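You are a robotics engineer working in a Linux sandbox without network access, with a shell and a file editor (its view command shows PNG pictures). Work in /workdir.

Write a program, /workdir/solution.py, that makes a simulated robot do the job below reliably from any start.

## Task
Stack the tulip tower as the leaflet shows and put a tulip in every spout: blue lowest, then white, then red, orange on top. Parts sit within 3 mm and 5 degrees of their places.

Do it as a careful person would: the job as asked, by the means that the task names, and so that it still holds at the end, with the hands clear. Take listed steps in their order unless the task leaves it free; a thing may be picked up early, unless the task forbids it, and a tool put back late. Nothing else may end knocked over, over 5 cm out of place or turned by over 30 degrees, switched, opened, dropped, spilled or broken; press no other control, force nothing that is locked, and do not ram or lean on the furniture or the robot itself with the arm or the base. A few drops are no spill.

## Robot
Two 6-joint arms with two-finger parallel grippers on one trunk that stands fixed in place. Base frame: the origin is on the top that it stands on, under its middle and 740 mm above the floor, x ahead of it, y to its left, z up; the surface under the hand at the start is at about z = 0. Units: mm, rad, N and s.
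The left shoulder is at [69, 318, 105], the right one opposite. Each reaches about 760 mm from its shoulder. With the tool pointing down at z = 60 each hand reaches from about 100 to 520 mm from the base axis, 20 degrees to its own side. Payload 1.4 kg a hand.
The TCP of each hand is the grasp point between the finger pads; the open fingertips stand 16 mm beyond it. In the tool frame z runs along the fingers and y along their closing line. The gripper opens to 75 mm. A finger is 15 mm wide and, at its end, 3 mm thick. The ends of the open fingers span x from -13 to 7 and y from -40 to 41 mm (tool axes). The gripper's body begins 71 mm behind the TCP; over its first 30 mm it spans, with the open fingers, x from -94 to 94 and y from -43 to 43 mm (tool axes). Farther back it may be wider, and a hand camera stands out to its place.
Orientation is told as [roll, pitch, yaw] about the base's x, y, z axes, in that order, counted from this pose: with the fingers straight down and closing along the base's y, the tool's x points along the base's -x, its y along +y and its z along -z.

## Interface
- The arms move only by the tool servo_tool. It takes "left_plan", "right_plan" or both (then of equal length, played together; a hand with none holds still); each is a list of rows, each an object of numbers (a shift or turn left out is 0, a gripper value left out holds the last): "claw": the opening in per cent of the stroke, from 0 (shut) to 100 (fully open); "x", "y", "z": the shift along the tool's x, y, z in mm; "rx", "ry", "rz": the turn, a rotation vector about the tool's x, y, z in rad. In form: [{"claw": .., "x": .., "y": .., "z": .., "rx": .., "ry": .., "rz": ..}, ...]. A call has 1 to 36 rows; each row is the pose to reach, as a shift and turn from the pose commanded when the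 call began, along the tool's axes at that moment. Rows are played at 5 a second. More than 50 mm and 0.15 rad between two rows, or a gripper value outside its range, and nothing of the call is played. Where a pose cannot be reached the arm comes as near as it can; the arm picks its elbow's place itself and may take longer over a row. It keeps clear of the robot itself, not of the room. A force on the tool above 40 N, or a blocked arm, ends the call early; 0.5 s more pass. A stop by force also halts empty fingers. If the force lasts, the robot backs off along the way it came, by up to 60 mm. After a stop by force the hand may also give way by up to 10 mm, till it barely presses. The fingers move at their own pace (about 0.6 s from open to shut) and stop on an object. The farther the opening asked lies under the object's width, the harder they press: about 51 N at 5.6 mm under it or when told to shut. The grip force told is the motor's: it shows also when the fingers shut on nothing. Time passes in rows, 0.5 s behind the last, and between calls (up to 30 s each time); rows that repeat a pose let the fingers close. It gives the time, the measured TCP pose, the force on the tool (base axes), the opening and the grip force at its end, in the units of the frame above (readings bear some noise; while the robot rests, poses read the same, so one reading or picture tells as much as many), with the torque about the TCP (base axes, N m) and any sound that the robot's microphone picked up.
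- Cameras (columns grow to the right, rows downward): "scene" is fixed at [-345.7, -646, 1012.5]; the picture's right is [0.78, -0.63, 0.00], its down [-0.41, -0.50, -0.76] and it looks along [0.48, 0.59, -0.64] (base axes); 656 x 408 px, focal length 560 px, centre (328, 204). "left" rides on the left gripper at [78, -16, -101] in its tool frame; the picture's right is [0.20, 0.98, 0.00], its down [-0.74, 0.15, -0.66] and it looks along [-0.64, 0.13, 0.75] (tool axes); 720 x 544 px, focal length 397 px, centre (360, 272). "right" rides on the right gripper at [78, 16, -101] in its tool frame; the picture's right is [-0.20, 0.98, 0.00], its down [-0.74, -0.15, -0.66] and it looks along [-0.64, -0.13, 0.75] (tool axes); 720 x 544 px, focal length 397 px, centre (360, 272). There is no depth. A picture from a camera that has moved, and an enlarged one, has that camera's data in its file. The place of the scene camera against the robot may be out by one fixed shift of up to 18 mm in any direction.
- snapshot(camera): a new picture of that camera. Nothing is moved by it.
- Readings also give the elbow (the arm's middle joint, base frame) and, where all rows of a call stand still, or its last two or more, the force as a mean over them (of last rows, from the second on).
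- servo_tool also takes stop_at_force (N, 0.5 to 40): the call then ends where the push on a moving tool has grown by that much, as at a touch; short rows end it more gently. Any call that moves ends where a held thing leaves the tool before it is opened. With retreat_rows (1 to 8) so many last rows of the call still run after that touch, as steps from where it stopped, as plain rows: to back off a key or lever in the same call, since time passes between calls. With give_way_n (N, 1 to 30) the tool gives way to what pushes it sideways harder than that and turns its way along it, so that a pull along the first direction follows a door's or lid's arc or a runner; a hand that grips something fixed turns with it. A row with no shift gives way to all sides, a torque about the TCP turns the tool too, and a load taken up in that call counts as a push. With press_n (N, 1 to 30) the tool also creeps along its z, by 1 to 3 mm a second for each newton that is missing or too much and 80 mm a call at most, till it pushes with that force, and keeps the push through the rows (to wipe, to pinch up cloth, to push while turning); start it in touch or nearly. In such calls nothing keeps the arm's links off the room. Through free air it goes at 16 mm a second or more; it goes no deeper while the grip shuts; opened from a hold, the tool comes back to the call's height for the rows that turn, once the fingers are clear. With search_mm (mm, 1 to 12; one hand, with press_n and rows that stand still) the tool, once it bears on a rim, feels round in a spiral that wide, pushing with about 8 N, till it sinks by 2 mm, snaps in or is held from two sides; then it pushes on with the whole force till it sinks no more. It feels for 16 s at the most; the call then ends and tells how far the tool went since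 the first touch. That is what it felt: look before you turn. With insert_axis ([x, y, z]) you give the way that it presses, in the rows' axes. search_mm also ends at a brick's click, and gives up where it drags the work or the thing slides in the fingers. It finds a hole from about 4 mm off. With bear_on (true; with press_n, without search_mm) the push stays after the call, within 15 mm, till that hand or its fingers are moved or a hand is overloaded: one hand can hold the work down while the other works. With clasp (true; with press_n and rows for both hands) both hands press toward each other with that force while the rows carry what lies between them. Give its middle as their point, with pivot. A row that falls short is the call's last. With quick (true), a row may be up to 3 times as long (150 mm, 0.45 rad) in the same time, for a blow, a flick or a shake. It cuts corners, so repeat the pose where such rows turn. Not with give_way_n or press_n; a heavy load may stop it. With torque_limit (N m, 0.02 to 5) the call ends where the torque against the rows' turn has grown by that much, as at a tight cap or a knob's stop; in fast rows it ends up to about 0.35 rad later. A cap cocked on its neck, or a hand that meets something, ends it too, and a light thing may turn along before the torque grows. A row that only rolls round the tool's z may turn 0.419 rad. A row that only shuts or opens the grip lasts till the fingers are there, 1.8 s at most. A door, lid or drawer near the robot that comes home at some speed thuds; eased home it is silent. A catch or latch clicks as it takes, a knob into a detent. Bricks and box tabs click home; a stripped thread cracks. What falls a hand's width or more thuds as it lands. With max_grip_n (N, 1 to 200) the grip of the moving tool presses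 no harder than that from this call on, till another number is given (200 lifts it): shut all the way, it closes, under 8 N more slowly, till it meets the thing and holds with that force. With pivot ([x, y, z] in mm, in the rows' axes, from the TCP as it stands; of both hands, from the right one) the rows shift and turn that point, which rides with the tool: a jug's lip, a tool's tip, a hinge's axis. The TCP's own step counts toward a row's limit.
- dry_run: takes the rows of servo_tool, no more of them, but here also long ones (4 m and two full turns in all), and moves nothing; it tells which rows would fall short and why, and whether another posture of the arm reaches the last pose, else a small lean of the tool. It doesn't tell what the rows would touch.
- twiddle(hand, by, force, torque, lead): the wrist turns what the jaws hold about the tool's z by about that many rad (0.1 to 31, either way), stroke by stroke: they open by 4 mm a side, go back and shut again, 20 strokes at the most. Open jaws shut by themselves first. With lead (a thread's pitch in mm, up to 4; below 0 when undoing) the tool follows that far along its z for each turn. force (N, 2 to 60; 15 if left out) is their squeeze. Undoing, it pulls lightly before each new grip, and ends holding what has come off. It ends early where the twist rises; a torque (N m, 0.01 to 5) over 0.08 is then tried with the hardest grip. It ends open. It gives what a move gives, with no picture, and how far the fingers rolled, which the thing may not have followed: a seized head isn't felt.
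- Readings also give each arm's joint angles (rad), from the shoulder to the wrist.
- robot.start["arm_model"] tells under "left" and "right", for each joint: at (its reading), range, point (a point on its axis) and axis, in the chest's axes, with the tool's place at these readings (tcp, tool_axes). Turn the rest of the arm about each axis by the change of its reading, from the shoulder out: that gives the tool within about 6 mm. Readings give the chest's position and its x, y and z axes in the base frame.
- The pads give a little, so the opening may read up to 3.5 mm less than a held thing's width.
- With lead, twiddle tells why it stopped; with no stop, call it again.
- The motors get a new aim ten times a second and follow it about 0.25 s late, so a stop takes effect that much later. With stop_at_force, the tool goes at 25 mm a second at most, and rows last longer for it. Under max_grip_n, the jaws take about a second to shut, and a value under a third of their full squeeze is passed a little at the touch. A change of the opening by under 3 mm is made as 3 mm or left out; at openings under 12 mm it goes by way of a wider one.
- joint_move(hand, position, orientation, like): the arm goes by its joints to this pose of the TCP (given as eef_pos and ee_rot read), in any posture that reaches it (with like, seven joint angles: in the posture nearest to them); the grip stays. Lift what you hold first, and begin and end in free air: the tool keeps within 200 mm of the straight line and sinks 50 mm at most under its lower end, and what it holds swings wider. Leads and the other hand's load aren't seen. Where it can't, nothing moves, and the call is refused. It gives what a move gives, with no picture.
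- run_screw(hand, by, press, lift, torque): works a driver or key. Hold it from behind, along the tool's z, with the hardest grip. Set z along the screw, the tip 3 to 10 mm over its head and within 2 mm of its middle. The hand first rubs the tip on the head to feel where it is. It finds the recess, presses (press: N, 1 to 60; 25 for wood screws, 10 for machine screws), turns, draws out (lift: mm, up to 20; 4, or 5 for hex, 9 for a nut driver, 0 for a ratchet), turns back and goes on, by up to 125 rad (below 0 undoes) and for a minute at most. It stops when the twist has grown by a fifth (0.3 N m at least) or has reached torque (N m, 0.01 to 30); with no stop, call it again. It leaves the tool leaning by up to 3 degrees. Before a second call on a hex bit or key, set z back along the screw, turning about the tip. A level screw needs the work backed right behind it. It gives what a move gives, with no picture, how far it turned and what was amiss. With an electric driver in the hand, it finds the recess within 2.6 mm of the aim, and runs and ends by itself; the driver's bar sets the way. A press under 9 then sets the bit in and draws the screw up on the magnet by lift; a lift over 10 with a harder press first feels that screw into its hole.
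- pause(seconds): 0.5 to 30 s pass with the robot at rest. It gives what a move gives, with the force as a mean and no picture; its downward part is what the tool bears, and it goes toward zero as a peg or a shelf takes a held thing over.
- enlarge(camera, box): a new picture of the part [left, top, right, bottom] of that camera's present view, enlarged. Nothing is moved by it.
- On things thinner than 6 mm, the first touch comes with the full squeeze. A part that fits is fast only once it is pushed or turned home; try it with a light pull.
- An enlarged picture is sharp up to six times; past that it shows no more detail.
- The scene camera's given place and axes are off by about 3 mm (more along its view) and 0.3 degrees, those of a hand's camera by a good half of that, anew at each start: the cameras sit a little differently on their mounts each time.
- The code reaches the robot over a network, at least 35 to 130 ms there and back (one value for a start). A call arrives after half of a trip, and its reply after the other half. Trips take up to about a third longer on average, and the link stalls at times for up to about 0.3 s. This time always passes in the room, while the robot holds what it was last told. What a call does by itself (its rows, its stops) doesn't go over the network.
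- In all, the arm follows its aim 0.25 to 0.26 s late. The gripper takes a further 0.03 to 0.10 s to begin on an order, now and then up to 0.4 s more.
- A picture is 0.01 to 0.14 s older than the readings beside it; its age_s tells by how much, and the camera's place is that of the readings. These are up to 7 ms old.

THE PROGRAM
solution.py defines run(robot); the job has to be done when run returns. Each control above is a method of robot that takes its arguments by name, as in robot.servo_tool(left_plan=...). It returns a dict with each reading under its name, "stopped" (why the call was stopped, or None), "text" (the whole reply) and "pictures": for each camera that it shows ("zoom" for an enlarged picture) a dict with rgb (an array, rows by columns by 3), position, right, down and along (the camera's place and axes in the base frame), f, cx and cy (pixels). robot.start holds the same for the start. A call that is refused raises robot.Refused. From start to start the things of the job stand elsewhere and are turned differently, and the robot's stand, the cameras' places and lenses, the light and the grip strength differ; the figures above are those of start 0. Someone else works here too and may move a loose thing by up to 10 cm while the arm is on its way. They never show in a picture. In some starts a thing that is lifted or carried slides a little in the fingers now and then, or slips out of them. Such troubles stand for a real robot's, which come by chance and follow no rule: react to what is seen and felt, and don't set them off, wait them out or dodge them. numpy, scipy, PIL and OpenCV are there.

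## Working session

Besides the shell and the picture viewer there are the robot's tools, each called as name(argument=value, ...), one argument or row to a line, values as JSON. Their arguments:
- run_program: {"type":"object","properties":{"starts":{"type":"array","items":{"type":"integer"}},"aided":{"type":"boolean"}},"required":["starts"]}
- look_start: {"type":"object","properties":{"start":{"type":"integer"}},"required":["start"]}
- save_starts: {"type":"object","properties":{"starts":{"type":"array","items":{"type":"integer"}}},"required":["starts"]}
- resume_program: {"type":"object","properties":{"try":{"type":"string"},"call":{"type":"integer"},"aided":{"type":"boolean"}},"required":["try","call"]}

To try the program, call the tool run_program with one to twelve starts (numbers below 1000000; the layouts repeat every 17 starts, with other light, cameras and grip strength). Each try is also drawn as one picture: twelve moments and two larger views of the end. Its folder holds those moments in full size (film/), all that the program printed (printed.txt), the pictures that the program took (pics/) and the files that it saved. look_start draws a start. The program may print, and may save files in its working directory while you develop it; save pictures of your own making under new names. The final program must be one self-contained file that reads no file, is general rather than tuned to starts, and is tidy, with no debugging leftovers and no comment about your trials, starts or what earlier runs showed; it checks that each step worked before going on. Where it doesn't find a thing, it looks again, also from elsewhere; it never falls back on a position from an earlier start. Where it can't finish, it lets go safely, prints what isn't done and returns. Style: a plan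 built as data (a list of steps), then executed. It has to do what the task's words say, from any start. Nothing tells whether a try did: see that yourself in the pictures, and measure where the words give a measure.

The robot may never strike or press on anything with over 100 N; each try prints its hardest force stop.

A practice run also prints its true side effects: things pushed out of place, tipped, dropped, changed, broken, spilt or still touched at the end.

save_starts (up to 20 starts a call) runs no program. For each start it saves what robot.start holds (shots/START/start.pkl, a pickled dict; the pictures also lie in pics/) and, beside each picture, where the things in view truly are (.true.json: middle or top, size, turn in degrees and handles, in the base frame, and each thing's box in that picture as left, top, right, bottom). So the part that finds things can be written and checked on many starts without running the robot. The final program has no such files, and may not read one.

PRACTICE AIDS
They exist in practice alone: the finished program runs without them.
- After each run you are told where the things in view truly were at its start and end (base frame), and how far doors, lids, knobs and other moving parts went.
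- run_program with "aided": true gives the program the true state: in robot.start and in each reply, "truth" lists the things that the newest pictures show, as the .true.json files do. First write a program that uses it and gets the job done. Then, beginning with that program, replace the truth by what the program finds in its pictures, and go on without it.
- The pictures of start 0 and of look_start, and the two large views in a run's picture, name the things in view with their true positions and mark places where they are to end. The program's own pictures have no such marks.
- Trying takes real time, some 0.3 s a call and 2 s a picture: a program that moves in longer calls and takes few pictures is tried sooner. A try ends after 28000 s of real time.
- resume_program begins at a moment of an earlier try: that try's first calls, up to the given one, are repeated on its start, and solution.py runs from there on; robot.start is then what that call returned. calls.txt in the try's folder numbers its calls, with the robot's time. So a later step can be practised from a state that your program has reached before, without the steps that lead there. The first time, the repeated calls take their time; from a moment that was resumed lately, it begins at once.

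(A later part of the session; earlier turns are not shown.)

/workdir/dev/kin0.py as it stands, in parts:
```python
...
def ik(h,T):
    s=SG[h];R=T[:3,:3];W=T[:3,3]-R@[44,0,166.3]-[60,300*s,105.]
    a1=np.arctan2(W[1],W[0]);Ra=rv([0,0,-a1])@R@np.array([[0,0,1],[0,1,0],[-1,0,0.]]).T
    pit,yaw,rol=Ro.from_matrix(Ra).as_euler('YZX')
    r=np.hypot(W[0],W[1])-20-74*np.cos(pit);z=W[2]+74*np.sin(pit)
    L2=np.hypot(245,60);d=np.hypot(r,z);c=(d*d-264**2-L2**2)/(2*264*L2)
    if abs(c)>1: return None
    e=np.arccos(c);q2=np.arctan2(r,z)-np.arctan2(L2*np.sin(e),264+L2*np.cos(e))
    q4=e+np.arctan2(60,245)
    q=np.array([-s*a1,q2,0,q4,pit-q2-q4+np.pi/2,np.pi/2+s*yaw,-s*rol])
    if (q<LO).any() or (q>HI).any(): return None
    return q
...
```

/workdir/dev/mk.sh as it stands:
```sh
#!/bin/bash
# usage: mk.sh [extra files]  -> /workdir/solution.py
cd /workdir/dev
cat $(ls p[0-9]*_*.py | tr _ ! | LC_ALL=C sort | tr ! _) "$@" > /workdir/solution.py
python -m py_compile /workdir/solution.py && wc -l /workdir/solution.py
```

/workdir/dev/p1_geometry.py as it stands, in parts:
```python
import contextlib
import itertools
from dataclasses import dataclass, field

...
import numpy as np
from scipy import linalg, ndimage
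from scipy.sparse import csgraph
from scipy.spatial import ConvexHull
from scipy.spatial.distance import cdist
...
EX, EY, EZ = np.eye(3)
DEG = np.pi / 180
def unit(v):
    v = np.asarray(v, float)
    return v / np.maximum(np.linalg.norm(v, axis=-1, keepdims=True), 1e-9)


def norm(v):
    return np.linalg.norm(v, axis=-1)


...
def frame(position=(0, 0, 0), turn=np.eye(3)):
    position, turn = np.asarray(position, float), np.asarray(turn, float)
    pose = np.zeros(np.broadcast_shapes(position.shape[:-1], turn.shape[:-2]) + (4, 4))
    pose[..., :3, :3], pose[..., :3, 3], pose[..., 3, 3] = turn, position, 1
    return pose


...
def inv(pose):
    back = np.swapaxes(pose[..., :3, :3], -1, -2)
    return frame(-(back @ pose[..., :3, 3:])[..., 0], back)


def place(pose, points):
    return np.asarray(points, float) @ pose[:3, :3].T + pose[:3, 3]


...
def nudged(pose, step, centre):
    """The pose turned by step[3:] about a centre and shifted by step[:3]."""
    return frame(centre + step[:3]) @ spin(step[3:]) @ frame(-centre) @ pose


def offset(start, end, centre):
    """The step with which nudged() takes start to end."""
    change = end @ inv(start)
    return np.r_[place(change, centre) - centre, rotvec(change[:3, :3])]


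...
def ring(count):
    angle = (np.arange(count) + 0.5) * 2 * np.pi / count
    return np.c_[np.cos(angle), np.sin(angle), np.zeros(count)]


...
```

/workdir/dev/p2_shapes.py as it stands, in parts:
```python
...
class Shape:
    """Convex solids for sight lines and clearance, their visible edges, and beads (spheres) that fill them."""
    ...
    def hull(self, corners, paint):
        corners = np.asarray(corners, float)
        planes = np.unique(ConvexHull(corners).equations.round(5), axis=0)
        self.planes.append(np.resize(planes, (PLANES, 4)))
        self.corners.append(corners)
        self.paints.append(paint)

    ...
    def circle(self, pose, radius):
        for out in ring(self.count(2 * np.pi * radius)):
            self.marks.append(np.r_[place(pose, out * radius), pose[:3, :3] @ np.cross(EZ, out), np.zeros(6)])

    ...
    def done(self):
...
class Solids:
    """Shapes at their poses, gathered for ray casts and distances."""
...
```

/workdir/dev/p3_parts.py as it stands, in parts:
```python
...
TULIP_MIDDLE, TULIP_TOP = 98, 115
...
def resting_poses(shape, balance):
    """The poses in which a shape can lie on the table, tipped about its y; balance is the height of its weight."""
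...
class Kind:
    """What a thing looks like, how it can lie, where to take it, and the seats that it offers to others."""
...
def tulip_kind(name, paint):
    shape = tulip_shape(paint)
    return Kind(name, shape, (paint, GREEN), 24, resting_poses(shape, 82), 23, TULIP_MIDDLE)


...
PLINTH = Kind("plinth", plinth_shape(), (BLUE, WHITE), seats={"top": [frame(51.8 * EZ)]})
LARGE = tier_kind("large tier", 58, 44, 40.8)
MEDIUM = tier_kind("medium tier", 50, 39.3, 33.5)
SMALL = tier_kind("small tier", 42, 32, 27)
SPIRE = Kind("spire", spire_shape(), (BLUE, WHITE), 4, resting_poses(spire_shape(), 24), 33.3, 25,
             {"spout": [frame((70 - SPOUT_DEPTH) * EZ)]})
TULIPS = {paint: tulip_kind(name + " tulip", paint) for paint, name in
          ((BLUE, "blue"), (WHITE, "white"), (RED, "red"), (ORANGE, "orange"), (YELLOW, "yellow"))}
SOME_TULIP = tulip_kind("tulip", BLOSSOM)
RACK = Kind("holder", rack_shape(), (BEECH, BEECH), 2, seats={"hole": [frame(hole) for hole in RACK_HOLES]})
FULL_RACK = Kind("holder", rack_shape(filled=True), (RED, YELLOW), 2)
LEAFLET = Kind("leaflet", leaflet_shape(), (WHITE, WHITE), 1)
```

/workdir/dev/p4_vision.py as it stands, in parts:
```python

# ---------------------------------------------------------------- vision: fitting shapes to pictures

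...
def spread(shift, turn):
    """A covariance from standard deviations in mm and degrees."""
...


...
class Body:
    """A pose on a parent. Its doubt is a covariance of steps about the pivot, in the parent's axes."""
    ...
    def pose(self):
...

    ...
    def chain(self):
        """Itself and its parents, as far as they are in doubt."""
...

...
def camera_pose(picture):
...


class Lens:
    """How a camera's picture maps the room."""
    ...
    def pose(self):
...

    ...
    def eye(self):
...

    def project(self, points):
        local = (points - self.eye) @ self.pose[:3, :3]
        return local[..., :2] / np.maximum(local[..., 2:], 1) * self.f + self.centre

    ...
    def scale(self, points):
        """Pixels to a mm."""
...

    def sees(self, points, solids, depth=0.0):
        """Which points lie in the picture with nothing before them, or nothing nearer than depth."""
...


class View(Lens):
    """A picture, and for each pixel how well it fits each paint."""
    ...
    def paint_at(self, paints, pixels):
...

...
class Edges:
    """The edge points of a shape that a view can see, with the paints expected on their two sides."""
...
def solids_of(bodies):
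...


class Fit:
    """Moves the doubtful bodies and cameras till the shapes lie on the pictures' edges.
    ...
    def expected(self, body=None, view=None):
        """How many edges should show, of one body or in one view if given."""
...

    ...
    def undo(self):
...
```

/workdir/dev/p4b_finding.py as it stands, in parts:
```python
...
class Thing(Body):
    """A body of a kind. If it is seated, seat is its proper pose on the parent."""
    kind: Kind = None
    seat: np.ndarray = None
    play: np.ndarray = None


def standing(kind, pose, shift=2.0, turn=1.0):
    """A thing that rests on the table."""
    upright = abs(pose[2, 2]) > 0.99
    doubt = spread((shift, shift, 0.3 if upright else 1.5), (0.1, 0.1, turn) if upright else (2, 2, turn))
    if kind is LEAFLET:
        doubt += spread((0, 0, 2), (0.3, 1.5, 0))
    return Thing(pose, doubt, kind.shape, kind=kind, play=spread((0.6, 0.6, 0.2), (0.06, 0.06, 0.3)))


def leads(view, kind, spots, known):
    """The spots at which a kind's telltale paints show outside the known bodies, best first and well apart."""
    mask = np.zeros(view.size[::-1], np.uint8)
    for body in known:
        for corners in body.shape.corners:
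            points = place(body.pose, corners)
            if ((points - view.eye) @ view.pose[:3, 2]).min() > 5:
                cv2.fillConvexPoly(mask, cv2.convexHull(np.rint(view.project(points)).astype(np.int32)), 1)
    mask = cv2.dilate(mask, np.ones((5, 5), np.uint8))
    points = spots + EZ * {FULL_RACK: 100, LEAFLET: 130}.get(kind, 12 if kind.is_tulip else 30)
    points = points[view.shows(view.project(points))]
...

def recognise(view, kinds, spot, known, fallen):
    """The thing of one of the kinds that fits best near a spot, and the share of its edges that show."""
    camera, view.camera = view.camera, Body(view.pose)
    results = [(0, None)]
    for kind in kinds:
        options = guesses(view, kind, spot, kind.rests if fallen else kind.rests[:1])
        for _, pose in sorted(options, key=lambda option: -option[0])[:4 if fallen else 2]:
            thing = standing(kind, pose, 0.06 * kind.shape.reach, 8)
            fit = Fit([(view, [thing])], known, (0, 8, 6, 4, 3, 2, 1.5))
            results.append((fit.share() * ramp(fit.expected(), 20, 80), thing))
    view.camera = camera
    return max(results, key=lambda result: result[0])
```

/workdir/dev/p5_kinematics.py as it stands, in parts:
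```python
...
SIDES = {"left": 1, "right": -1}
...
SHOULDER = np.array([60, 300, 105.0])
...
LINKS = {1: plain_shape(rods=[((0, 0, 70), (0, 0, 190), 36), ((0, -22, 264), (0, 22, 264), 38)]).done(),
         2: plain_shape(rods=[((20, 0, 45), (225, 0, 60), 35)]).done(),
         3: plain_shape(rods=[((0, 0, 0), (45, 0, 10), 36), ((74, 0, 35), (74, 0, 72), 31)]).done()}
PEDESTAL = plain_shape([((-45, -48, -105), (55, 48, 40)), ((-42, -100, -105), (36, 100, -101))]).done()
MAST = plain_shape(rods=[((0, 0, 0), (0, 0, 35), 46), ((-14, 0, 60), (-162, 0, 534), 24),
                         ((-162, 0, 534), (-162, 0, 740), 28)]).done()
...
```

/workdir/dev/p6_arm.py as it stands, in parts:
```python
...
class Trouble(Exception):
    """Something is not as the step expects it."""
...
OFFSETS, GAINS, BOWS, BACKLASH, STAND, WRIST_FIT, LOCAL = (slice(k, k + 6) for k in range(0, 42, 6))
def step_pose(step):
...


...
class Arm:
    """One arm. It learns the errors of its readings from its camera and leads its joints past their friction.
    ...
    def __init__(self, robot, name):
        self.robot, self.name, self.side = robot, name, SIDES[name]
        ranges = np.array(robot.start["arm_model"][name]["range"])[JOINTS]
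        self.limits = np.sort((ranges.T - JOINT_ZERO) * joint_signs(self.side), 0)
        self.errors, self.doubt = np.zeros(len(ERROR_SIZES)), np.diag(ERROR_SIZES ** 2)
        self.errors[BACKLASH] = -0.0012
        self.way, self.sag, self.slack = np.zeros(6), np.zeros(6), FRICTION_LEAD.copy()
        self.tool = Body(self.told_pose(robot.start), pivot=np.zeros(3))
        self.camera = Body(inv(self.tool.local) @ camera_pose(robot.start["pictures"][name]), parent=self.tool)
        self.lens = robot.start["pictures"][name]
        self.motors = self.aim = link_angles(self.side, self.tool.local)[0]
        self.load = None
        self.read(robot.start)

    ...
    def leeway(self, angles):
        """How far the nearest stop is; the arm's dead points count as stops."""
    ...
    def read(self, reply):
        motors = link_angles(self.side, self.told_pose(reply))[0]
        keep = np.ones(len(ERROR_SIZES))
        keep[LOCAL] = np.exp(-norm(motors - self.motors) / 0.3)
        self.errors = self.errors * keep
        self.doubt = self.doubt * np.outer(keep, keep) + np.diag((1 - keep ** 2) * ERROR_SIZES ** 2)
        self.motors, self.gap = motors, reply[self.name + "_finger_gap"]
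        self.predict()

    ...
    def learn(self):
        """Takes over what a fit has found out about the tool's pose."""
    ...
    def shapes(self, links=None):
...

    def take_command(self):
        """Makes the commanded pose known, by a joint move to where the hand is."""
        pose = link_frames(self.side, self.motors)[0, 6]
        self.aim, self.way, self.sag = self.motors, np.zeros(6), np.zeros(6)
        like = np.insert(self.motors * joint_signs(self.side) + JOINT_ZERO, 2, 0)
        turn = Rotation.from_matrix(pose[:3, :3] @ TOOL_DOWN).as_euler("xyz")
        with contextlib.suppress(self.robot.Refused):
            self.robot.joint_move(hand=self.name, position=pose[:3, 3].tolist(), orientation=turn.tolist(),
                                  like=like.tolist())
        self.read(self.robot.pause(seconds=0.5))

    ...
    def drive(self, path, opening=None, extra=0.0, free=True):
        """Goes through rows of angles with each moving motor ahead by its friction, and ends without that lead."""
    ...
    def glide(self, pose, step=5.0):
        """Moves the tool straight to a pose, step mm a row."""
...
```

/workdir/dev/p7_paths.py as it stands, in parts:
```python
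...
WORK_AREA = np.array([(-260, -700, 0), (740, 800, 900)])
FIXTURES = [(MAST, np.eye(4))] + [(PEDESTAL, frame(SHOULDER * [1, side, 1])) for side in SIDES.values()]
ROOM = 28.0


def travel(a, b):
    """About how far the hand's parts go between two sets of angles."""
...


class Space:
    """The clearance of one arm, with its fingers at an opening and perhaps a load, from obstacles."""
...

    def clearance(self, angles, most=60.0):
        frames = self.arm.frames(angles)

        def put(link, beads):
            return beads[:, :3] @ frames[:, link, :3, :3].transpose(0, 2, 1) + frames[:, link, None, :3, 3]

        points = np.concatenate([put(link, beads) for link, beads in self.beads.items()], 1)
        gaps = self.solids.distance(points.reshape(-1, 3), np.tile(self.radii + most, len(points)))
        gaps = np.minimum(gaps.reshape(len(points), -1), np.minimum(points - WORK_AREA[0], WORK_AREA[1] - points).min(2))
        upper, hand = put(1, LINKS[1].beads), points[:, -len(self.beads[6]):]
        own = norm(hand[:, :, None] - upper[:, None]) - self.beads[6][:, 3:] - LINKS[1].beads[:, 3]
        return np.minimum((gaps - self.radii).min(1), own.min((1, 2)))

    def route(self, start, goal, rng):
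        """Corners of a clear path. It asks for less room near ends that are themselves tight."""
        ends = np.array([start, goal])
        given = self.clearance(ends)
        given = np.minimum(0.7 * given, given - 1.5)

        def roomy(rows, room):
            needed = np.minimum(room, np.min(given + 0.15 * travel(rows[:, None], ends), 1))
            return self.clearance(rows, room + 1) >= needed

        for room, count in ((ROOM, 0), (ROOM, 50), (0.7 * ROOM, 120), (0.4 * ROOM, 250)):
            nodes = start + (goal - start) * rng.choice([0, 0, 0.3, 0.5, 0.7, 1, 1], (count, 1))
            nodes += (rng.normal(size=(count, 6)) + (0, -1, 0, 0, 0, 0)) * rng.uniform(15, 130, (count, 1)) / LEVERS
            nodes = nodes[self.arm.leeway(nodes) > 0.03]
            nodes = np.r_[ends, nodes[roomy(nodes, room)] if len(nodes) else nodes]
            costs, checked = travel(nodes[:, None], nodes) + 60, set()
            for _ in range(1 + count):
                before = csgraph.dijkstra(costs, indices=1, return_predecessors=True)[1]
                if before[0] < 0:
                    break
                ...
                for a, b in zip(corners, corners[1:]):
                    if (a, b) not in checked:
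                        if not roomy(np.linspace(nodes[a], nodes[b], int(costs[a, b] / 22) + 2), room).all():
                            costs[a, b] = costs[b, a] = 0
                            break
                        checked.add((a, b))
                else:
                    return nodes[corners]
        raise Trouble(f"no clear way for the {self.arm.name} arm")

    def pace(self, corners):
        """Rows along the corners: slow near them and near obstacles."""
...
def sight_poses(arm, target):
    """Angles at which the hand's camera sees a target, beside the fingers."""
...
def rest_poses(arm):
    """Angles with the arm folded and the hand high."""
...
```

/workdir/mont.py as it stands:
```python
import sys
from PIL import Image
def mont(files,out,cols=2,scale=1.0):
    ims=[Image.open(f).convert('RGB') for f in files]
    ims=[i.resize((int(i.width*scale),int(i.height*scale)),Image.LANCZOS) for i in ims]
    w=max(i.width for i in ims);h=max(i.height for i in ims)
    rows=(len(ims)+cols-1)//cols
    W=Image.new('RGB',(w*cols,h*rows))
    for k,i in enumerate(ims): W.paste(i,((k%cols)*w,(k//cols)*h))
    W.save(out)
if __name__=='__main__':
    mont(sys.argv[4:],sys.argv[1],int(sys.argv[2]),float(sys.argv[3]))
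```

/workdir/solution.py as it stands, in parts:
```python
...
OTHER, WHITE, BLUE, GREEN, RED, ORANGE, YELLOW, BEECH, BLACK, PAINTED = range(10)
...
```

```bash
cd /workdir/dev && python - <<'EOF'
import re
def sub(f,a,b):
    s=open(f).read(); assert s.count(a)==1,(f,a,s.count(a)); open(f,'w').write(s.replace(a,b))
sub('p1_geometry.py','import contextlib\nimport itertools','import contextlib\nimport copy\nimport itertools')
sub('p1_geometry.py','from scipy import linalg, ndimage\n','from scipy import linalg, ndimage\nfrom scipy.optimize import linear_sum_assignment\n')
sub('p3_parts.py','''    return Kind(name, shape, (paint, GREEN), 24, resting_poses(shape, 82), 23, TULIP_MIDDLE)''','''    return Kind(name, shape, (paint, GREEN), 24, resting_poses(shape, 82)[:1], 23, TULIP_MIDDLE)''')
sub('p4_vision.py','''    def project(self, points):
        local = (points - self.eye) @ self.pose[:3, :3]
''','''    def at(self, pose):
        moved = copy.copy(self)
        moved.camera = Body(pose)
        return moved

    def project(self, points):
        local = (points - self.eye) @ self.pose[:3, :3]
''')
sub('p4b_finding.py','''    play: np.ndarray = None

''','''    play: np.ndarray = None

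    def loosen(self):
        """Allows for what may have changed since it was last seen."""
        if self.seat is None:
            self.doubt = self.doubt + self.play
        else:
            self.local, self.doubt = self.seat, self.play


def turned(doubt, pose):
    """A doubt in a pose's own axes, told in those of its parent."""
    both = np.kron(np.eye(2), pose[:3, :3])
    return both @ doubt @ both.T


def seated(kind, parent, seat):
    """A thing in a seat of another."""
    play = spread(0.5, (1.8, 1.8, 1)) if kind.is_tulip else spread((0.5, 0.5, 0.3), (0.25, 0.25, 1.2))
    return Thing(seat, turned(play, seat), kind.shape, 12 * EZ, parent, kind, seat, turned(play, seat))

''')
sub('p4b_finding.py','play=spread((0.6, 0.6, 0.2), (0.06, 0.06, 0.3)))','play=spread((0.8, 0.8, 0), (0, 0, 0.4)))')
sub('p6_arm.py','''        self.lens = robot.start["pictures"][name]
''','''        self.lens = Lens(name, robot.start["pictures"][name], self.camera)
''')
sub('p6_arm.py','''        self.motors, self.gap = motors, reply[self.name + "_finger_gap"]
''','''        self.doubt[LOCAL, LOCAL] += spread(0.3, 0.05)
        self.motors, self.gap = motors, reply[self.name + "_finger_gap"]
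''')
sub('p6_arm.py','''    def take_command(self):''','''    def bodies(self):
        back = inv(self.links[6])
        return [Body(back @ pose, shape=shape, parent=self.tool) for shape, pose in self.shapes()]

    @property
    def spare(self):
        """The extra room that the doubt about its place calls for."""
        return min(2 * np.sqrt(np.linalg.eigvalsh(self.tool.doubt[:3, :3])[-1]), 25)

    def take_command(self):''')
sub('p7_paths.py','''FIXTURES = [(MAST, np.eye(4))] + [(PEDESTAL, frame(SHOULDER * [1, side, 1])) for side in SIDES.values()]
ROOM = 28.0
''','''ROOM, CRUISE = 26.0, 138.0
''')
sub('p7_paths.py','''    def clearance(self, angles, most=60.0):
        frames = self.arm.frames(angles)

        def put(link, beads):
            return beads[:, :3] @ frames[:, link, :3, :3].transpose(0, 2, 1) + frames[:, link, None, :3, 3]

        points = np.concatenate([put(link, beads) for link, beads in self.beads.items()], 1)
        gaps''','''    def points(self, angles, beads=None):
        frames = self.arm.frames(angles)
        return np.concatenate([rows[:, :3] @ frames[:, link, :3, :3].transpose(0, 2, 1) + frames[:, link, None, :3, 3]
                               for link, rows in (beads or self.beads).items()], 1)

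    def height(self, angles):
        return (self.points(angles)[..., 2] - self.radii).min(1)

    def clearance(self, angles, most=60.0):
        points = self.points(angles)
        gaps''')
sub('p7_paths.py','upper, hand = put(1, LINKS[1].beads), points','upper, hand = self.points(angles, {1: LINKS[1].beads}), points')
sub('p7_paths.py','''        """Corners of a clear path. It asks for less room near ends that are themselves tight."""
        ends = np.array([start, goal])
        given = self.clearance(ends)
        given = np.minimum(0.7 * given, given - 1.5)

        def roomy(rows, room):
            needed = np.minimum(room, np.min(given + 0.15 * travel(rows[:, None], ends), 1))
            return self.clearance(rows, room + 1) >= needed

        for room, count in ((ROOM, 0), (ROOM, 50), (0.7 * ROOM, 120), (0.4 * ROOM, 250)):
''','''        """Corners of a clear path above all loose things, or None. It asks less near ends that are tight or low."""
        ends, spare = np.array([start, goal]), self.arm.spare
        given, heights = self.clearance(ends), self.height(ends) - 8
        given = np.minimum(0.7 * given, given - 1.5)

        def roomy(rows, room):
            away = travel(rows[:, None], ends)
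            high = self.height(rows) >= np.minimum(CRUISE + spare, np.min(heights + 0.2 * away, 1))
            needed = np.minimum(room + spare, np.min(given + 0.15 * away, 1))
            return high & (self.clearance(rows, room + spare + 1) >= needed) & (self.arm.leeway(rows) > -0.02)

        for room, count in ((ROOM, 0), (ROOM, 50), (0.7 * ROOM, 120), (0.4 * ROOM, 250)):
''')
sub('p7_paths.py','''        raise Trouble(f"no clear way for the {self.arm.name} arm")
''','''        return None
''')
EOF
cat > p8_bench.py <<'EOF'


# ---------------------------------------------------------------- the bench: what is known of it, and looking at it

SPOTS = np.array([(x, y, 0.0) for x in range(60, 690, 15) for y in range(-600, 760, 15)])
CHINA = [PLINTH, LARGE, MEDIUM, SMALL, SPIRE]
FAMILIES = [[LEAFLET], [FULL_RACK], CHINA] + [[kind] for kind in TULIPS.values()]
LEAFLET_ZONE = Shape()
LEAFLET_ZONE.hull([(x, y, z) for x, z in ((400, 0), (540, 275), (800, 275), (800, 0)) for y in (-700, 800)], BLACK)
LEAFLET_ZONE.done()
BLOSSOM_POINTS = np.concatenate([ring(8) * radius + EZ * z for radius in (3, 7) for z in (93, 99, 105)])
SEEN, SURE = 0.3, 0.45


class Bench:
    """The robot, the things that it has found, and the kinds that it still misses."""

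    def __init__(self, robot):
        self.robot, self.rng = robot, np.random.default_rng(0)
        self.arms = [Arm(robot, name) for name in SIDES]
        picture = robot.start["pictures"]["scene"]
        self.scene = Lens("scene", picture, Body(camera_pose(picture), pivot=np.zeros(3)))
        self.things, self.missing = [], [LEAFLET, FULL_RACK, FULL_RACK] + CHINA

    def other(self, arm):
        return self.arms[1 - self.arms.index(arm)]

    def all(self, kind):
        return [thing for thing in self.things if thing.kind is kind]

    def family(self, thing):
        """A thing with all that sits on it."""
        return [other for other in self.things if thing in other.chain()]

    def fixtures(self):
        stands = [arm.errors[STAND] for arm in self.arms]
        return [(MAST, step_pose(np.mean(stands, 0)))] + [
            (PEDESTAL, step_pose(stand) @ frame(SHOULDER * [1, arm.side, 1])) for arm, stand in zip(self.arms, stands)]

    def bodies(self):
        """All that can hide something."""
        fixed = [Body(pose, shape=shape) for shape, pose in self.fixtures()]
        return self.things + fixed + [body for arm in self.arms for body in arm.bodies()]

    def scenery(self, but=()):
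        """All that stands in the arms' way."""
        unknown = [(LEAFLET_ZONE, np.eye(4))] if LEAFLET in self.missing else []
        return self.fixtures() + unknown + [(thing.shape, thing.pose) for thing in self.things if thing not in but]

    def space(self, arm, extra=()):
        load = arm.load and (arm.load.shape, arm.load.local)
        return Space(arm, self.scenery([arm.load]) + self.other(arm).shapes() + list(extra), arm.gap, load)

    def move(self, arm, goals):
        """Takes an arm to the first of some postures to which there is a clear way."""
        space = self.space(arm)
        for goal in goals:
            if travel(goal, arm.angles) < 1:
                return
            corners = space.route(arm.angles, goal, self.rng)
            if corners is not None:
                return arm.drive(space.pace(corners))
        raise Trouble(f"no clear way for the {arm.name} arm")

    def station(self, arm, postures, merit, avoid=()):
        """Takes an arm to a clear posture of high merit; merit takes its lens and the solids that it would see."""
        space, postures = self.space(arm, avoid), np.r_[[arm.angles], postures]
        room = np.minimum(space.clearance(postures) - ROOM, space.height(postures) - CRUISE) - arm.spare
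        postures = postures[room >= min(5, room.max())]
        rest = self.scenery() + (list(avoid) or self.other(arm).shapes())
        merits = [merit(arm.lens.at(links[6] @ arm.camera.local), Solids(rest + arm.shapes(links)))
                  for links in arm.frames(postures)]
        away = travel(postures, arm.angles)
        self.move(arm, postures[np.argsort(away / 8000 + 0.03 * (away > 1) - merits)[:3]])

    def picture(self, lens, centre=None, radius=None):
        """A new picture, enlarged to a ball if one is given."""
        zoom = 1 if centre is None else min(lens.size[1] / 2 / (radius * lens.scale(centre)), 6)
        if zoom < 1.3:
            picture = self.robot.snapshot(camera=lens.name)["pictures"][lens.name]
        else:
            half = lens.size / 2 / zoom
            middle = np.clip(lens.project(centre), half, lens.size - half)
            box = np.rint([middle - half, middle + half]).astype(int).ravel().tolist()
            picture = self.robot.enlarge(camera=lens.name, box=box)["pictures"]["zoom"]
        if lens is not self.scene:
            return View(lens.name, picture, lens.camera)
        return View(lens.name, picture, Body(np.eye(4), spread(2, 0.03), pivot=np.zeros(3), parent=lens.camera))

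    def fit(self, views, groups, needed=(), **options):
        """Fits groups of things to views, and keeps the result if the needed things show. Gives the fit, or None."""
        for thing in {link for group in groups for body in group for link in body.chain() if isinstance(link, Thing)}:
            thing.loosen()
        fit = Fit([(view, group) for view in views for group in groups], self.bodies(), **options)
        if min(fit.share(thing) for thing in needed or [None]) < SEEN:
            return fit.undo()
        for arm in self.arms:
            if arm.tool in fit.slots:
                arm.learn()
        return fit

    def orient(self, arm):
        """Finds where a hand truly is from all known things in its view."""
        view = self.picture(arm.lens)
        things = [thing for thing in self.things if not thing.kind.is_tulip]
        self.fit([view], [things], blurs=(0, 14, 10, 8, 6, 4, 3, 2, 1.5, 1.5))
        return view

    def scan(self, lens, wide, spots, fallen):
        """Seeks the missing things at spots in a wide view. Gives each thing found, with the view that shows it."""
        found = []
        for family in FAMILIES:
            barren = []
            while kinds := [kind for kind in family if kind in self.missing]:
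                results, model = [(0, None, None)], kinds[len(kinds) // 2]
                for _, spot in leads(wide, model, spots, self.bodies())[:len(barren) + 3]:
                    if results[-1][0] < SURE and all(norm(spot - other) > 40 for other in barren):
                        size = max(kind.shape.reach for kind in kinds) + 45
                        view = wide if model is LEAFLET else self.picture(lens, spot + model.shape.middle * EZ, size)
                        results.append((*recognise(view, kinds, spot, self.bodies(), fallen), view))
                        barren += [spot] * int(results[-1][0] < SEEN)
                share, thing, view = max(results, key=lambda result: result[0])
                if share < SEEN:
                    break
                self.missing.remove(thing.kind)
                self.things.append(thing)
                found.append((view, thing))
        return found

    def search(self, spots, fallen, rounds):
        """Seeks the missing things with each camera in turn, each time where least has been seen."""
        samples = spots[self.rng.permutation(len(spots))[:300]] + 35 * EZ
        unseen, found = np.ones(len(samples)), []

        def merit(lens, solids):
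            return lens.sees(samples, solids, 60) @ unseen / unseen.sum()

        for arm in ([None] + self.arms) * rounds:
            if not self.missing:
                break
            if arm:
                targets = self.rng.choice(samples, 3, p=unseen / unseen.sum())
                self.station(arm, np.concatenate([sight_poses(arm, target)[::2] for target in targets]), merit)
                lens, view = arm.lens, self.orient(arm)
            else:
                for each in self.arms:
                    self.station(each, rest_poses(each), lambda _, solids: 2 * merit(self.scene, solids))
                lens, view = self.scene, self.picture(self.scene)
            unseen[lens.sees(samples, solids_of(self.bodies()), 60)] *= 0.1
            found += self.scan(lens, view, spots, fallen)
            for _, thing in found:
                thing.doubt = standing(thing.kind, thing.local, 3, 2).doubt
        return found

    def inspect(self, arm, thing):
        """Looks at a thing from nearby, and from above if that can be."""
        points = place(thing.pose, thing.shape.centres)

        def merit(lens, solids):
            steep = unit(lens.eye - thing.centre)[2]
            return lens.sees(points, solids, 2 * thing.shape.reach).mean() * (0.4 + steep) * lens.scale(thing.centre) ** 0.3

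        self.station(arm, sight_poses(arm, thing.centre), merit)
        return self.orient(arm)

    def read_holder(self, holder, views):
        """Sets down which tulip stands in which hole. One that no view shows is of no known colour."""
        self.things = [thing for thing in self.things if thing.parent is not holder]
        holder.kind, holder.shape = RACK, RACK.shape
        holes = [seated(SOME_TULIP, holder, seat) for seat in RACK.seats["hole"]]
        solids, paints = solids_of(self.bodies() + holes), np.array(list(TULIPS))
        for hole in holes:
            points = place(hole.pose, BLOSSOM_POINTS)
            shown = [(view, view.project(points[view.sees(points, solids, 20)])) for view in views]
            votes = [view.paint_at(paints[:, None], pixels).mean(1) for view, pixels in shown if len(pixels) > 20]
            if not votes:
                self.things.append(hole)
            elif np.min(votes, 0).max() > 0.35:
                self.things.append(seated(TULIPS[paints[np.min(votes, 0).argmax()]], holder, hole.seat))

    def survey(self):
        """Finds all things, and learns the true places of the scene camera and of the hands."""
        for arm in self.arms:
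            arm.take_command()
            start = arm.tool.pose
            out = unit((start[:3, 3] - SHOULDER * [1, arm.side, 1]) * [1, 1, 0])
            for shift, tilt, step in ((70 * EZ, 0.25, 12), (170 * EZ - 40 * out, 0.75, 25)):
                arm.glide(nudged(start, np.r_[shift, np.cross(out, EZ) * tilt], start[:3, 3]), step)
        for each in self.arms:
            points = SPOTS[::7] + 35 * EZ
            self.station(each, rest_poses(each), lambda _, solids: 2 * self.scene.sees(points, solids).mean())
        found = self.scan(self.scene, self.picture(self.scene), SPOTS, False)
        self.scene.camera.doubt = spread((0.1, 0.1, 10), (0.3, 0.3, 0.01))
        for view, thing in found:
            thing.doubt = standing(thing.kind, thing.local, 20, 3).doubt
        Fit([(view, [thing]) for view, thing in found], self.bodies(), (4, 3, 2, 2, 1.5, 1.5))
        self.scene.camera.doubt = None
        for view, thing in found:
            thing.doubt = standing(thing.kind, thing.local, 2, 1).doubt
        for arm in self.arms:
            shoulder = SHOULDER * [1, arm.side, 1]
            china = [thing for thing in self.things if thing.kind in CHINA]
            for thing in sorted(china, key=lambda thing: abs(norm(thing.centre - shoulder) - 380))[:3]:
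                self.inspect(arm, thing)
        self.search(SPOTS, True, 3)
        for holder in self.all(FULL_RACK):
            arm = min(self.arms, key=lambda arm: norm(holder.centre - SHOULDER * [1, arm.side, 1]))
            views = [self.inspect(arm, holder), self.picture(self.scene, holder.centre, 130)]
            self.fit(views, [[holder]])
            self.read_holder(holder, views)
EOF
cat > z_dev.py <<'EOF'


# ---- development hooks (never part of the final program)
import pickle, time, os
from PIL import Image
np.set_printoptions(precision=1, suppress=True, linewidth=200)
_LOG = []
def LOG(*a):
    with open('dev.log', 'a') as f: print(*a, file=f)
class Recorder:
    def __init__(self, robot):
        self._r, self.start, self.Refused, self.n, self.t = robot, robot.start, robot.Refused, 0, 0
        self.f = open('calls.pkl', 'wb'); pickle.dump(robot.start, self.f); self.truth = None
    def __getattr__(self, name):
        def call(**kw):
            try: r = getattr(self._r, name)(**kw)
            except self.Refused as e:
                pickle.dump((name, None, str(e)), self.f); LOG('REFUSED', name, e); raise
            self.n += 1; self.t = r.get('time_s', self.t)
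            s = {k: v for k, v in r.items() if k != 'pictures'}
            s['pictures'] = {c: dict(p, rgb=cv2.imencode('.png', np.asarray(p['rgb']), [cv2.IMWRITE_PNG_COMPRESSION, 1])[1]) for c, p in r.get('pictures', {}).items()}
            pickle.dump((name, kw, s), self.f); self.f.flush()
            if r.get('truth'): self.truth = r['truth']
            if r.get('stopped'): LOG('STOPPED', self.n, r['stopped'])
            return r
        return call
def _draw(view, bodies, others):
    im = np.clip(255 * (view.rgb / 255) ** .8, 0, 255).astype(np.uint8).copy()
    S = solids_of(dict.fromkeys(list(bodies) + list(others)))
    for b in bodies:
        e = Edges(view, b.shape, b.pose, S, 500)
        for p, w in zip(e.pixels, e.weights):
            cv2.circle(im, tuple(np.rint(p * 16).astype(int)), 12, (0, 255, 0) if w > .5 else (255, 0, 255), -1, cv2.LINE_AA, 4)
    return im
_fit = Bench.fit
_count = itertools.count()
DRAW = True
def _dev_fit(self, views, groups, needed=(), **o):
    k = next(_count); t = time.process_time()
    made = []
    init = Fit.__init__
    def spy(f, *a, **kw):
        init(f, *a, **kw); made.append(f)
        txt = ' '.join('%s:%.2f/%d' % (v.name[0], f.share(view=v), f.expected(view=v)) for v in views)
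        txt += ' | ' + ' '.join('%s:%.2f/%d' % (b.kind.name[:5], f.share(b), f.expected(b)) for g in groups for b in g if f.expected(b) > 0)
        for a_ in self.arms:
            if a_.tool in f.slots:
                d = offset(f.before[a_.tool][0], a_.tool.local, a_.tool.anchor); txt += ' | %s %s %s' % (a_.name[0], d[:3], d[3:] / DEG)
        for b in needed:
            d = offset(f.before[b][0], b.local, b.anchor); txt += ' | %s %s %s' % (b.kind.name[:5], d[:3], d[3:] / DEG)
        LOG('  fit', k, 'call', getattr(self.robot, 'n', 0), txt, '%.1fs' % (time.process_time() - t))
        if DRAW:
            os.makedirs('fits', exist_ok=True)
            for v in views: Image.fromarray(_draw(v, [b for g in groups for b in g], self.bodies())).save('fits/%03d_%s.jpg' % (k, v.name), quality=85)
    Fit.__init__ = spy
    try: r = _fit(self, views, groups, needed, **o)
    finally: Fit.__init__ = init
    if r is None: LOG('  fit', k, 'REJECTED')
    return r
Bench.fit = _dev_fit
_rec = recognise
def recognise(view, kinds, spot, known, fallen):
    t = time.process_time(); s, th = _rec(view, kinds, spot, known, fallen)
    LOG('  recognise', view.name, spot[:2], '%.2f' % s, th and (th.kind.name, th.pose[:3, 3], round(np.degrees(np.arccos(min(1, th.pose[2, 2]))))), '%.1fs' % (time.process_time() - t))
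    return s, th
KINDS = {k.name: k for k in CHINA + list(TULIPS.values()) + [SOME_TULIP, RACK, LEAFLET]}
def dump_world(bench, name='world.pkl'):
    th = bench.things
    pickle.dump(dict(things=[(t.kind.name, t.pose, th.index(t.parent) if t.parent in th else None, t.seat) for t in th],
                     scene=(bench.scene.camera.local, bench.scene.f), arms=[(a.errors, a.doubt, a.motors, a.way) for a in bench.arms]), open(name, 'wb'))
EOF
cat > x4.py <<'EOF'


def run(robot):
    bench = Bench(Recorder(robot))
    t = time.process_time()
    try:
        bench.survey()
    finally:
        dump_world(bench)
    print([k.name for k in bench.missing], ['' .join(t.kind.name[0] for t in bench.family(h)[1:]) for h in bench.all(RACK)], '%.0fs' % (time.process_time() - t))
EOF
./mk.sh z_dev.py x4.py
```

```text
1490 /workdir/solution.py
```

run_program(
  starts=[0,7],
)

```text
start 0: the program ran to its end; ended at 106 s after 54 calls; force stops 0; side effects: none; picture: runs/016_start0/film.png
truly, at the start (base frame, mm): large tower tier middle [140.0, 34.0, 29.0], turned -172.0 degrees; medium tower tier middle [432.0, 218.0, 29.0], turned -9.0 degrees; small tower tier middle [513.0, 347.0, 29.0], turned -11.0 degrees; tower spire middle [331.0, 260.0, 35.0], turned 34.0 degrees; blue wooden tulip middle [198.0, 406.0, 66.0], turned -60.0 degrees; blue wooden tulip middle [273.0, -85.0, 66.0], turned -77.0 degrees; blue wooden tulip middle [301.0, 412.0, 66.0], turned -60.0 degrees; blue wooden tulip middle [238.0, -140.0, 66.0], turned -77.0 degrees; white wooden tulip middle [261.0, 389.0, 66.0], turned -60.0 degrees; white wooden tulip middle [183.0, -105.0, 66.0], turned -77.0 degrees; white wooden tulip middle [318.0, 475.0, 66.0], turned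 -60.0 degrees; white wooden tulip middle [328.0, -119.0, 66.0], turned -77.0 degrees; red wooden tulip middle [278.0, 452.0, 66.0], turned -60.0 degrees; red wooden tulip middle [189.0, -151.0, 66.0], turned -77.0 degrees; red wooden tulip middle [341.0, 435.0, 66.0], turned -60.0 degrees; red wooden tulip middle [228.0, -95.0, 66.0], turned -77.0 degrees
truly, at the end (base frame, mm): large tower tier middle [140.0, 34.0, 29.0], turned -172.0 degrees; medium tower tier middle [432.0, 218.0, 29.0], turned -9.0 degrees; small tower tier middle [513.0, 347.0, 29.0], turned -11.0 degrees; tower spire middle [331.0, 260.0, 35.0], turned 34.0 degrees; blue wooden tulip middle [198.0, 406.0, 66.0], turned -60.0 degrees; blue wooden tulip middle [273.0, -85.0, 66.0], turned -77.0 degrees; blue wooden tulip middle [301.0, 412.0, 66.0], turned -60.0 degrees; blue wooden tulip middle [238.0, -140.0, 66.0], turned -77.0 degrees; white wooden tulip middle [261.0, 389.0, 66.0], turned -60.0 degrees; white wooden tulip middle [183.0, -105.0, 66.0], turned -77.0 degrees; white wooden tulip middle [318.0, 475.0, 66.0], turned -60.0 degrees; white wooden tulip middle [328.0, -119.0, 66.0], turned -77.0 degrees; red wooden tulip middle [278.0, 452.0, 66.0], turned -60.0 degrees; red wooden tulip middle [189.0, -151.0, 66.0], turned -77.0 degrees; red wooden tulip middle [341.0, 435.0, 66.0], turned -60.0 degrees; red wooden tulip middle [228.0, -95.0, 66.0], turned -77.0 degrees
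[] ['rbwwryb', 'wybtobrw'] 17s

start 7: the program ran to its end; ended at 110 s after 62 calls; force stops 0; side effects: none; picture: runs/016_start7/film.png
truly, at the start (base frame, mm): large tower tier middle [193.0, 143.0, 29.0], turned -20.0 degrees; medium tower tier middle [229.0, 457.0, 29.0], turned 39.0 degrees; small tower tier middle [114.0, 457.0, 31.0], turned -137.0 degrees; tower spire middle [122.0, -141.0, 35.0], turned -133.0 degrees; blue wooden tulip middle [129.0, 626.0, 66.0], turned -97.0 degrees; blue wooden tulip middle [306.0, 10.0, 66.0], turned -91.0 degrees; blue wooden tulip middle [214.0, 569.0, 66.0], turned -97.0 degrees; blue wooden tulip middle [259.0, -35.0, 66.0], turned -91.0 degrees; white wooden tulip middle [169.0, 575.0, 66.0], turned -97.0 degrees; white wooden tulip middle [214.0, 12.0, 66.0], turned -91.0 degrees; white wooden tulip middle [266.0, 609.0, 66.0], turned -97.0 degrees; white wooden tulip middle [351.0, -36.0, 66.0], turned -91.0 degrees; red wooden tulip middle [220.0, 615.0, 66.0], turned -97.0 degrees; red wooden tulip middle [208.0, -34.0, 66.0], turned -91.0 degrees; red wooden tulip middle [260.0, 563.0, 66.0], turned -97.0 degrees; red wooden tulip middle [260.0, 11.0, 66.0], turned -91.0 degrees
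truly, at the end (base frame, mm): large tower tier middle [193.0, 143.0, 29.0], turned -20.0 degrees; medium tower tier middle [229.0, 457.0, 29.0], turned 39.0 degrees; small tower tier middle [114.0, 457.0, 31.0], turned -137.0 degrees; tower spire middle [122.0, -141.0, 35.0], turned -133.0 degrees; blue wooden tulip middle [129.0, 626.0, 66.0], turned -97.0 degrees; blue wooden tulip middle [306.0, 10.0, 66.0], turned -91.0 degrees; blue wooden tulip middle [214.0, 569.0, 66.0], turned -97.0 degrees; blue wooden tulip middle [259.0, -35.0, 66.0], turned -91.0 degrees; white wooden tulip middle [169.0, 575.0, 66.0], turned -97.0 degrees; white wooden tulip middle [214.0, 12.0, 66.0], turned -91.0 degrees; white wooden tulip middle [266.0, 609.0, 66.0], turned -97.0 degrees; white wooden tulip middle [351.0, -36.0, 66.0], turned -91.0 degrees; red wooden tulip middle [220.0, 615.0, 66.0], turned -97.0 degrees; red wooden tulip middle [208.0, -34.0, 66.0], turned -91.0 degrees; red wooden tulip middle [260.0, 563.0, 66.0], turned -97.0 degrees; red wooden tulip middle [260.0, 11.0, 66.0], turned -91.0 degrees
[] ['rbwwryb', 'wybrobrw'] 22s
```

```bash
cd /workdir && cut -c1-230 runs/016_start0/dev.log; echo; cut -c1-230 runs/016_start7/dev.log; python mont.py /tmp/a.png 4 0.55 runs/016_start7/fits/*.jpg runs/016_start0/fits/00[67]*
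```

```text
  recognise scene [675. 750.] 0.23 ('leaflet', array([745.8, 736.4,   0. ]), 0) 0.1s
  recognise scene [675. 225.] 0.51 ('leaflet', array([519.8,  30.4,  -3.9]), 1) 0.2s
  recognise scene [270. 435.] 0.59 ('holder', array([258.3, 403.6,  -0.1]), 0) 0.3s
  recognise scene [270.  90.] 0.60 ('plinth', array([279.9, 136.6,  -0.2]), 0) 1.1s
  recognise scene [420. 210.] 0.73 ('medium tier', array([419.8, 204.5,  -0. ]), 0) 0.9s
  recognise scene [135.  30.] 0.73 ('large tier', array([131.7,  20.9,  -0.1]), 0) 0.7s
  recognise scene [510. 345.] 0.70 ('small tier', array([499.5, 331.9,  -0.1]), 0) 0.4s
  recognise scene [315. 240.] 0.66 ('spire', array([320. , 245.7,  -0.1]), 0) 0.2s
  fit 0 call 17 l:0.61/643 | leafl:0.75/85 holde:0.39/93 plint:0.65/83 mediu:0.58/134 small:0.52/131 spire:0.66/116 | l [-7.6 -8.6  0.3] [-0.2 -2.2  3.3] 0.3s
  fit 1 call 19 l:0.49/468 | holde:0.26/88 mediu:0.61/110 small:0.57/135 spire:0.41/133 | l [-0.6 -1.  -0.9] [ 0.3  0.2 -0.1] 0.3s
  fit 2 call 21 l:0.55/367 | leafl:0.60/28 holde:0.47/78 plint:0.52/107 mediu:0.29/19 large:0.59/134 | l [-3.5 -5.7  2.9] [ 0.6 -0.2  0.1] 0.5s
  fit 3 call 23 r:0.52/683 | leafl:0.74/100 holde:0.49/131 plint:0.45/111 mediu:0.24/40 large:0.54/130 small:0.41/38 spire:0.45/129 | r [  2.1 -11.3 -10. ] [-2.2 -1.4 -0.3] 0.5s
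  fit 4 call 25 r:0.52/716 | leafl:0.74/81 holde:0.49/139 plint:0.52/99 mediu:0.57/129 small:0.43/127 spire:0.36/140 | r [-1.7  1.2  0.6] [-0.1  0.2  0.1] 0.4s
  fit 5 call 27 r:0.53/693 | leafl:0.67/82 holde:0.45/142 plint:0.58/74 mediu:0.59/128 small:0.47/128 spire:0.40/137 | r [-0.4 -0.3  1. ] [ 0.1 -0.1 -0. ] 0.3s
  fit 6 call 31 l:0.49/324 | leafl:0.54/127 plint:0.46/75 large:0.42/122 | l [-2.3 -1.2  0.2] [0.2 0.6 0.7] 0.2s
  recognise left [ 255. -150.] 0.26 ('holder', array([ 253.3, -122.8,   -0.1]), 0) 0.6s
  recognise left [270. -45.] 0.23 ('holder', array([ 243.4, -114.1,    0. ]), 0) 0.6s
  recognise left [ 240. -255.] 0.20 ('holder', array([ 252.5, -105. ,   -0.2]), 0) 0.6s
  fit 7 call 35 r:0.52/692 | leafl:0.67/81 holde:0.44/142 plint:0.57/74 mediu:0.59/128 small:0.45/128 spire:0.41/137 | r [ 0.2  0.2 -0.1] [ 0.  0. -0.] 0.3s
  fit 8 call 39 l:0.51/473 | leafl:0.47/160 plint:0.52/62 mediu:0.56/129 small:0.64/23 spire:0.35/98 | l [-0.1 -3.   1. ] [ 0.2 -0.1 -0.5] 0.3s
  fit 9 call 41 r:0.54/139 | holde:0.54/127 plint:0.37/12 | r [-7.9 -2.8 -2.1] [-0.2 -0.6  0.5] 0.1s
  fit 10 call 44 l:0.65/65 | large:0.65/65 | l [-1.5 -0.1  3.3] [-0.8 -0.  -0. ] 0.1s
  recognise left [ 300. -210.] 0.34 ('holder', array([ 252. , -119.8,   -0.4]), 0) 0.5s
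  recognise left [ 240. -135.] 0.35 ('holder', array([ 252.1, -120.1,   -0.4]), 0) 0.5s
  recognise left [210. -45.] 0.31 ('holder', array([ 207.7, -130.8,   -0.3]), 0) 0.5s
  fit 11 call 50 l:0.53/419 | holde:0.54/127 mediu:0.48/114 small:0.53/48 spire:0.50/128 | l [-0.6 -0.8  0.7] [-0.3 -0.4  0.2] 0.3s
  fit 12 call 51 l:0.55/286 s:0.65/323 | holde:0.61/610 | l [-0.4 -0.4 -0.7] [ 0.  -0.2  0.1] 0.2s
  fit 13 call 53 r:0.47/677 | holde:0.31/109 plint:0.46/108 mediu:0.36/53 large:0.66/132 spire:0.53/134 holde:0.36/139 | r [ 3.  -0.4  0.9] [ 0.9 -0.2 -0.8] 0.4s
  fit 14 call 54 r:0.41/310 s:0.57/131 | holde:0.46/441 | r [-1.3 -0.4  0.3] [-0.  -0.3 -0.1] 0.2s

  recognise scene [435. 360.] 0.52 ('leaflet', array([420.7, 300.3,   0.4]), 2) 0.2s
  recognise scene [210. 600.] 0.55 ('holder', array([195.1, 592. ,  -0.1]), 0) 0.3s
  recognise scene [120. 420.] 0.18 ('spire', array([108.1, 438.4,   0. ]), 0) 1.0s
  recognise scene [255. 450.] 0.47 ('medium tier', array([230.3, 455.5,  -0. ]), 0) 1.1s
  recognise scene [195. 330.] 0.33 ('plinth', array([242.3, 299.3,  -0.1]), 0) 0.8s
  recognise scene [255. 345.] 0.33 ('plinth', array([242.2, 299.3,  -0.1]), 0) 0.8s
  recognise scene [  60. -105.] 0.06 ('small tier', array([ 102.8, -127.4,   -0. ]), 0) 0.7s
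  recognise scene [ 105. -135.] 0.31 ('spire', array([ 127.5, -140.7,   -0. ]), 0) 0.6s
  recognise scene [  75. -165.] 0.04 ('large tier', array([  71.3, -157.4,    0. ]), 0) 0.4s
  recognise scene [150. 465.] 0.12 ('small tier', array([108.6, 442.6,  -0.1]), 0) 0.4s
  fit 0 call 20 l:0.36/173 | plint:0.47/35 spire:0.32/138 | l [ 6.6  4.  -6.7] [ 0.7 -2.4 -0.4] 0.2s
  fit 1 call 22 l:0.55/343 | holde:0.41/144 mediu:0.67/133 plint:0.50/65 | l [ 1.6 -1.9 -0.5] [ 0.3 -1.8  0.2] 0.2s
  fit 2 call 23 l:0.55/342 | holde:0.42/144 mediu:0.67/132 plint:0.50/65 | l [-0.4 -0.2 -0.2] [ 0.1 -0.1 -0. ] 0.2s
  fit 3 call 24 r:0.00/0 |  | r [0. 0. 0.] [0. 0. 0.] 0.0s
  fit 3 REJECTED
  fit 4 call 26 r:0.64/505 | leafl:0.72/132 holde:0.54/137 mediu:0.57/130 plint:0.65/105 | r [-5.2 10.4  4.2] [ 1.2 -1.1 -1.1] 0.3s
  fit 5 call 28 r:0.60/542 | leafl:0.65/160 holde:0.57/139 mediu:0.58/133 plint:0.50/110 | r [-1.1  1.4 -4.7] [-0.8 -0.2  0.2] 0.3s
  recognise scene [120. 435.] 0.52 ('small tier', array([136. , 474.9,  10.3]), 47) 1.4s
  recognise scene [360. -45.] 0.08 ('large tier', array([308.1, -48.4,  14.1]), 45) 0.7s
  recognise scene [  60. -105.] 0.05 ('large tier', array([  82.2, -101.5,   13.5]), 44) 0.7s
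  recognise scene [405. -90.] 0.07 ('large tier', array([ 365. , -102.9,   58. ]), 180) 0.7s
  fit 6 call 37 l:0.39/76 | spire:0.39/76 | l [ 0.4  1.  -1.8] [0.7 0.2 0.3] 0.1s
  recognise left [ 300. -150.] 0.02 ('large tier', array([ 307. , -167.8,   58. ]), 180) 0.6s
  fit 7 call 40 r:0.16/276 | leafl:0.22/149 plint:0.10/94 small:0.01/32 | r [15.1  6.   6.3] [ 0.9 -0.5  0.2] 0.3s
  fit 7 REJECTED
  recognise right [165. 150.] 0.38 ('large tier', array([193.8, 136.6,  -0.1]), 0) 0.8s
  recognise right [180.  90.] 0.39 ('large tier', array([194. , 136.5,  -0. ]), 0) 0.8s
  recognise right [165. 210.] 0.11 ('large tier', array([187.1, 139.2,  -0.1]), 0) 0.8s
  fit 8 call 46 l:0.84/47 | leafl:0.84/47 | l [ 0.1  6.3 -2.2] [ 0.7 -0.3  0.8] 0.0s
  recognise left [285.   0.] 0.28 ('holder', array([285.8,   6.4,  -0.2]), 0) 0.5s
  recognise left [390. -15.] 0.26 ('holder', array([292.6,   5. ,  -0. ]), 0) 0.6s
  fit 9 call 50 r:0.50/184 | leafl:0.40/81 holde:0.02/4 plint:0.58/98 small:0.00/1 | r [-4.  -4.4 -3.5] [ 0.6  1.4 -0.8] 0.4s
  fit 10 call 53 l:0.42/587 | leafl:0.39/144 holde:0.26/83 mediu:0.48/134 plint:0.53/102 small:0.58/65 large:0.06/59 | l [1.9 0.6 2.1] [-0.8 -0.7 -0.1] 0.4s
  fit 11 call 55 r:0.61/399 | leafl:0.48/160 holde:0.56/47 plint:0.68/105 large:0.68/86 | r [1.8 4.6 9.1] [-0.1 -0.8  0.9] 0.4s
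  recognise right [285.   0.] 0.34 ('holder', array([284.7,  -6. ,   0.1]), 0) 0.4s
  fit 12 call 58 l:0.54/404 | holde:0.40/143 mediu:0.57/136 small:0.64/124 | l [ 1.2 -1.2 -1.5] [-0.2 -0.3 -0.3] 0.2s
  fit 13 call 59 l:0.42/322 s:0.58/322 | holde:0.50/645 | l [-0.6  0.5  0.3] [-0.1 -0.2  0. ] 0.2s
  fit 14 call 61 r:0.63/585 | leafl:0.82/116 holde:0.35/36 mediu:0.57/26 plint:0.72/57 spire:0.48/76 large:0.68/136 holde:0.43/136 | r [ 1.1 -3.7 -5.8] [-0.1 -0.6  0.3] 0.6s
  fit 15 call 62 r:0.47/306 s:0.36/81 | holde:0.45/387 | r [-0.5 -0.4 -0.5] [ 0.  -0.4  0. ] 0.2s
```

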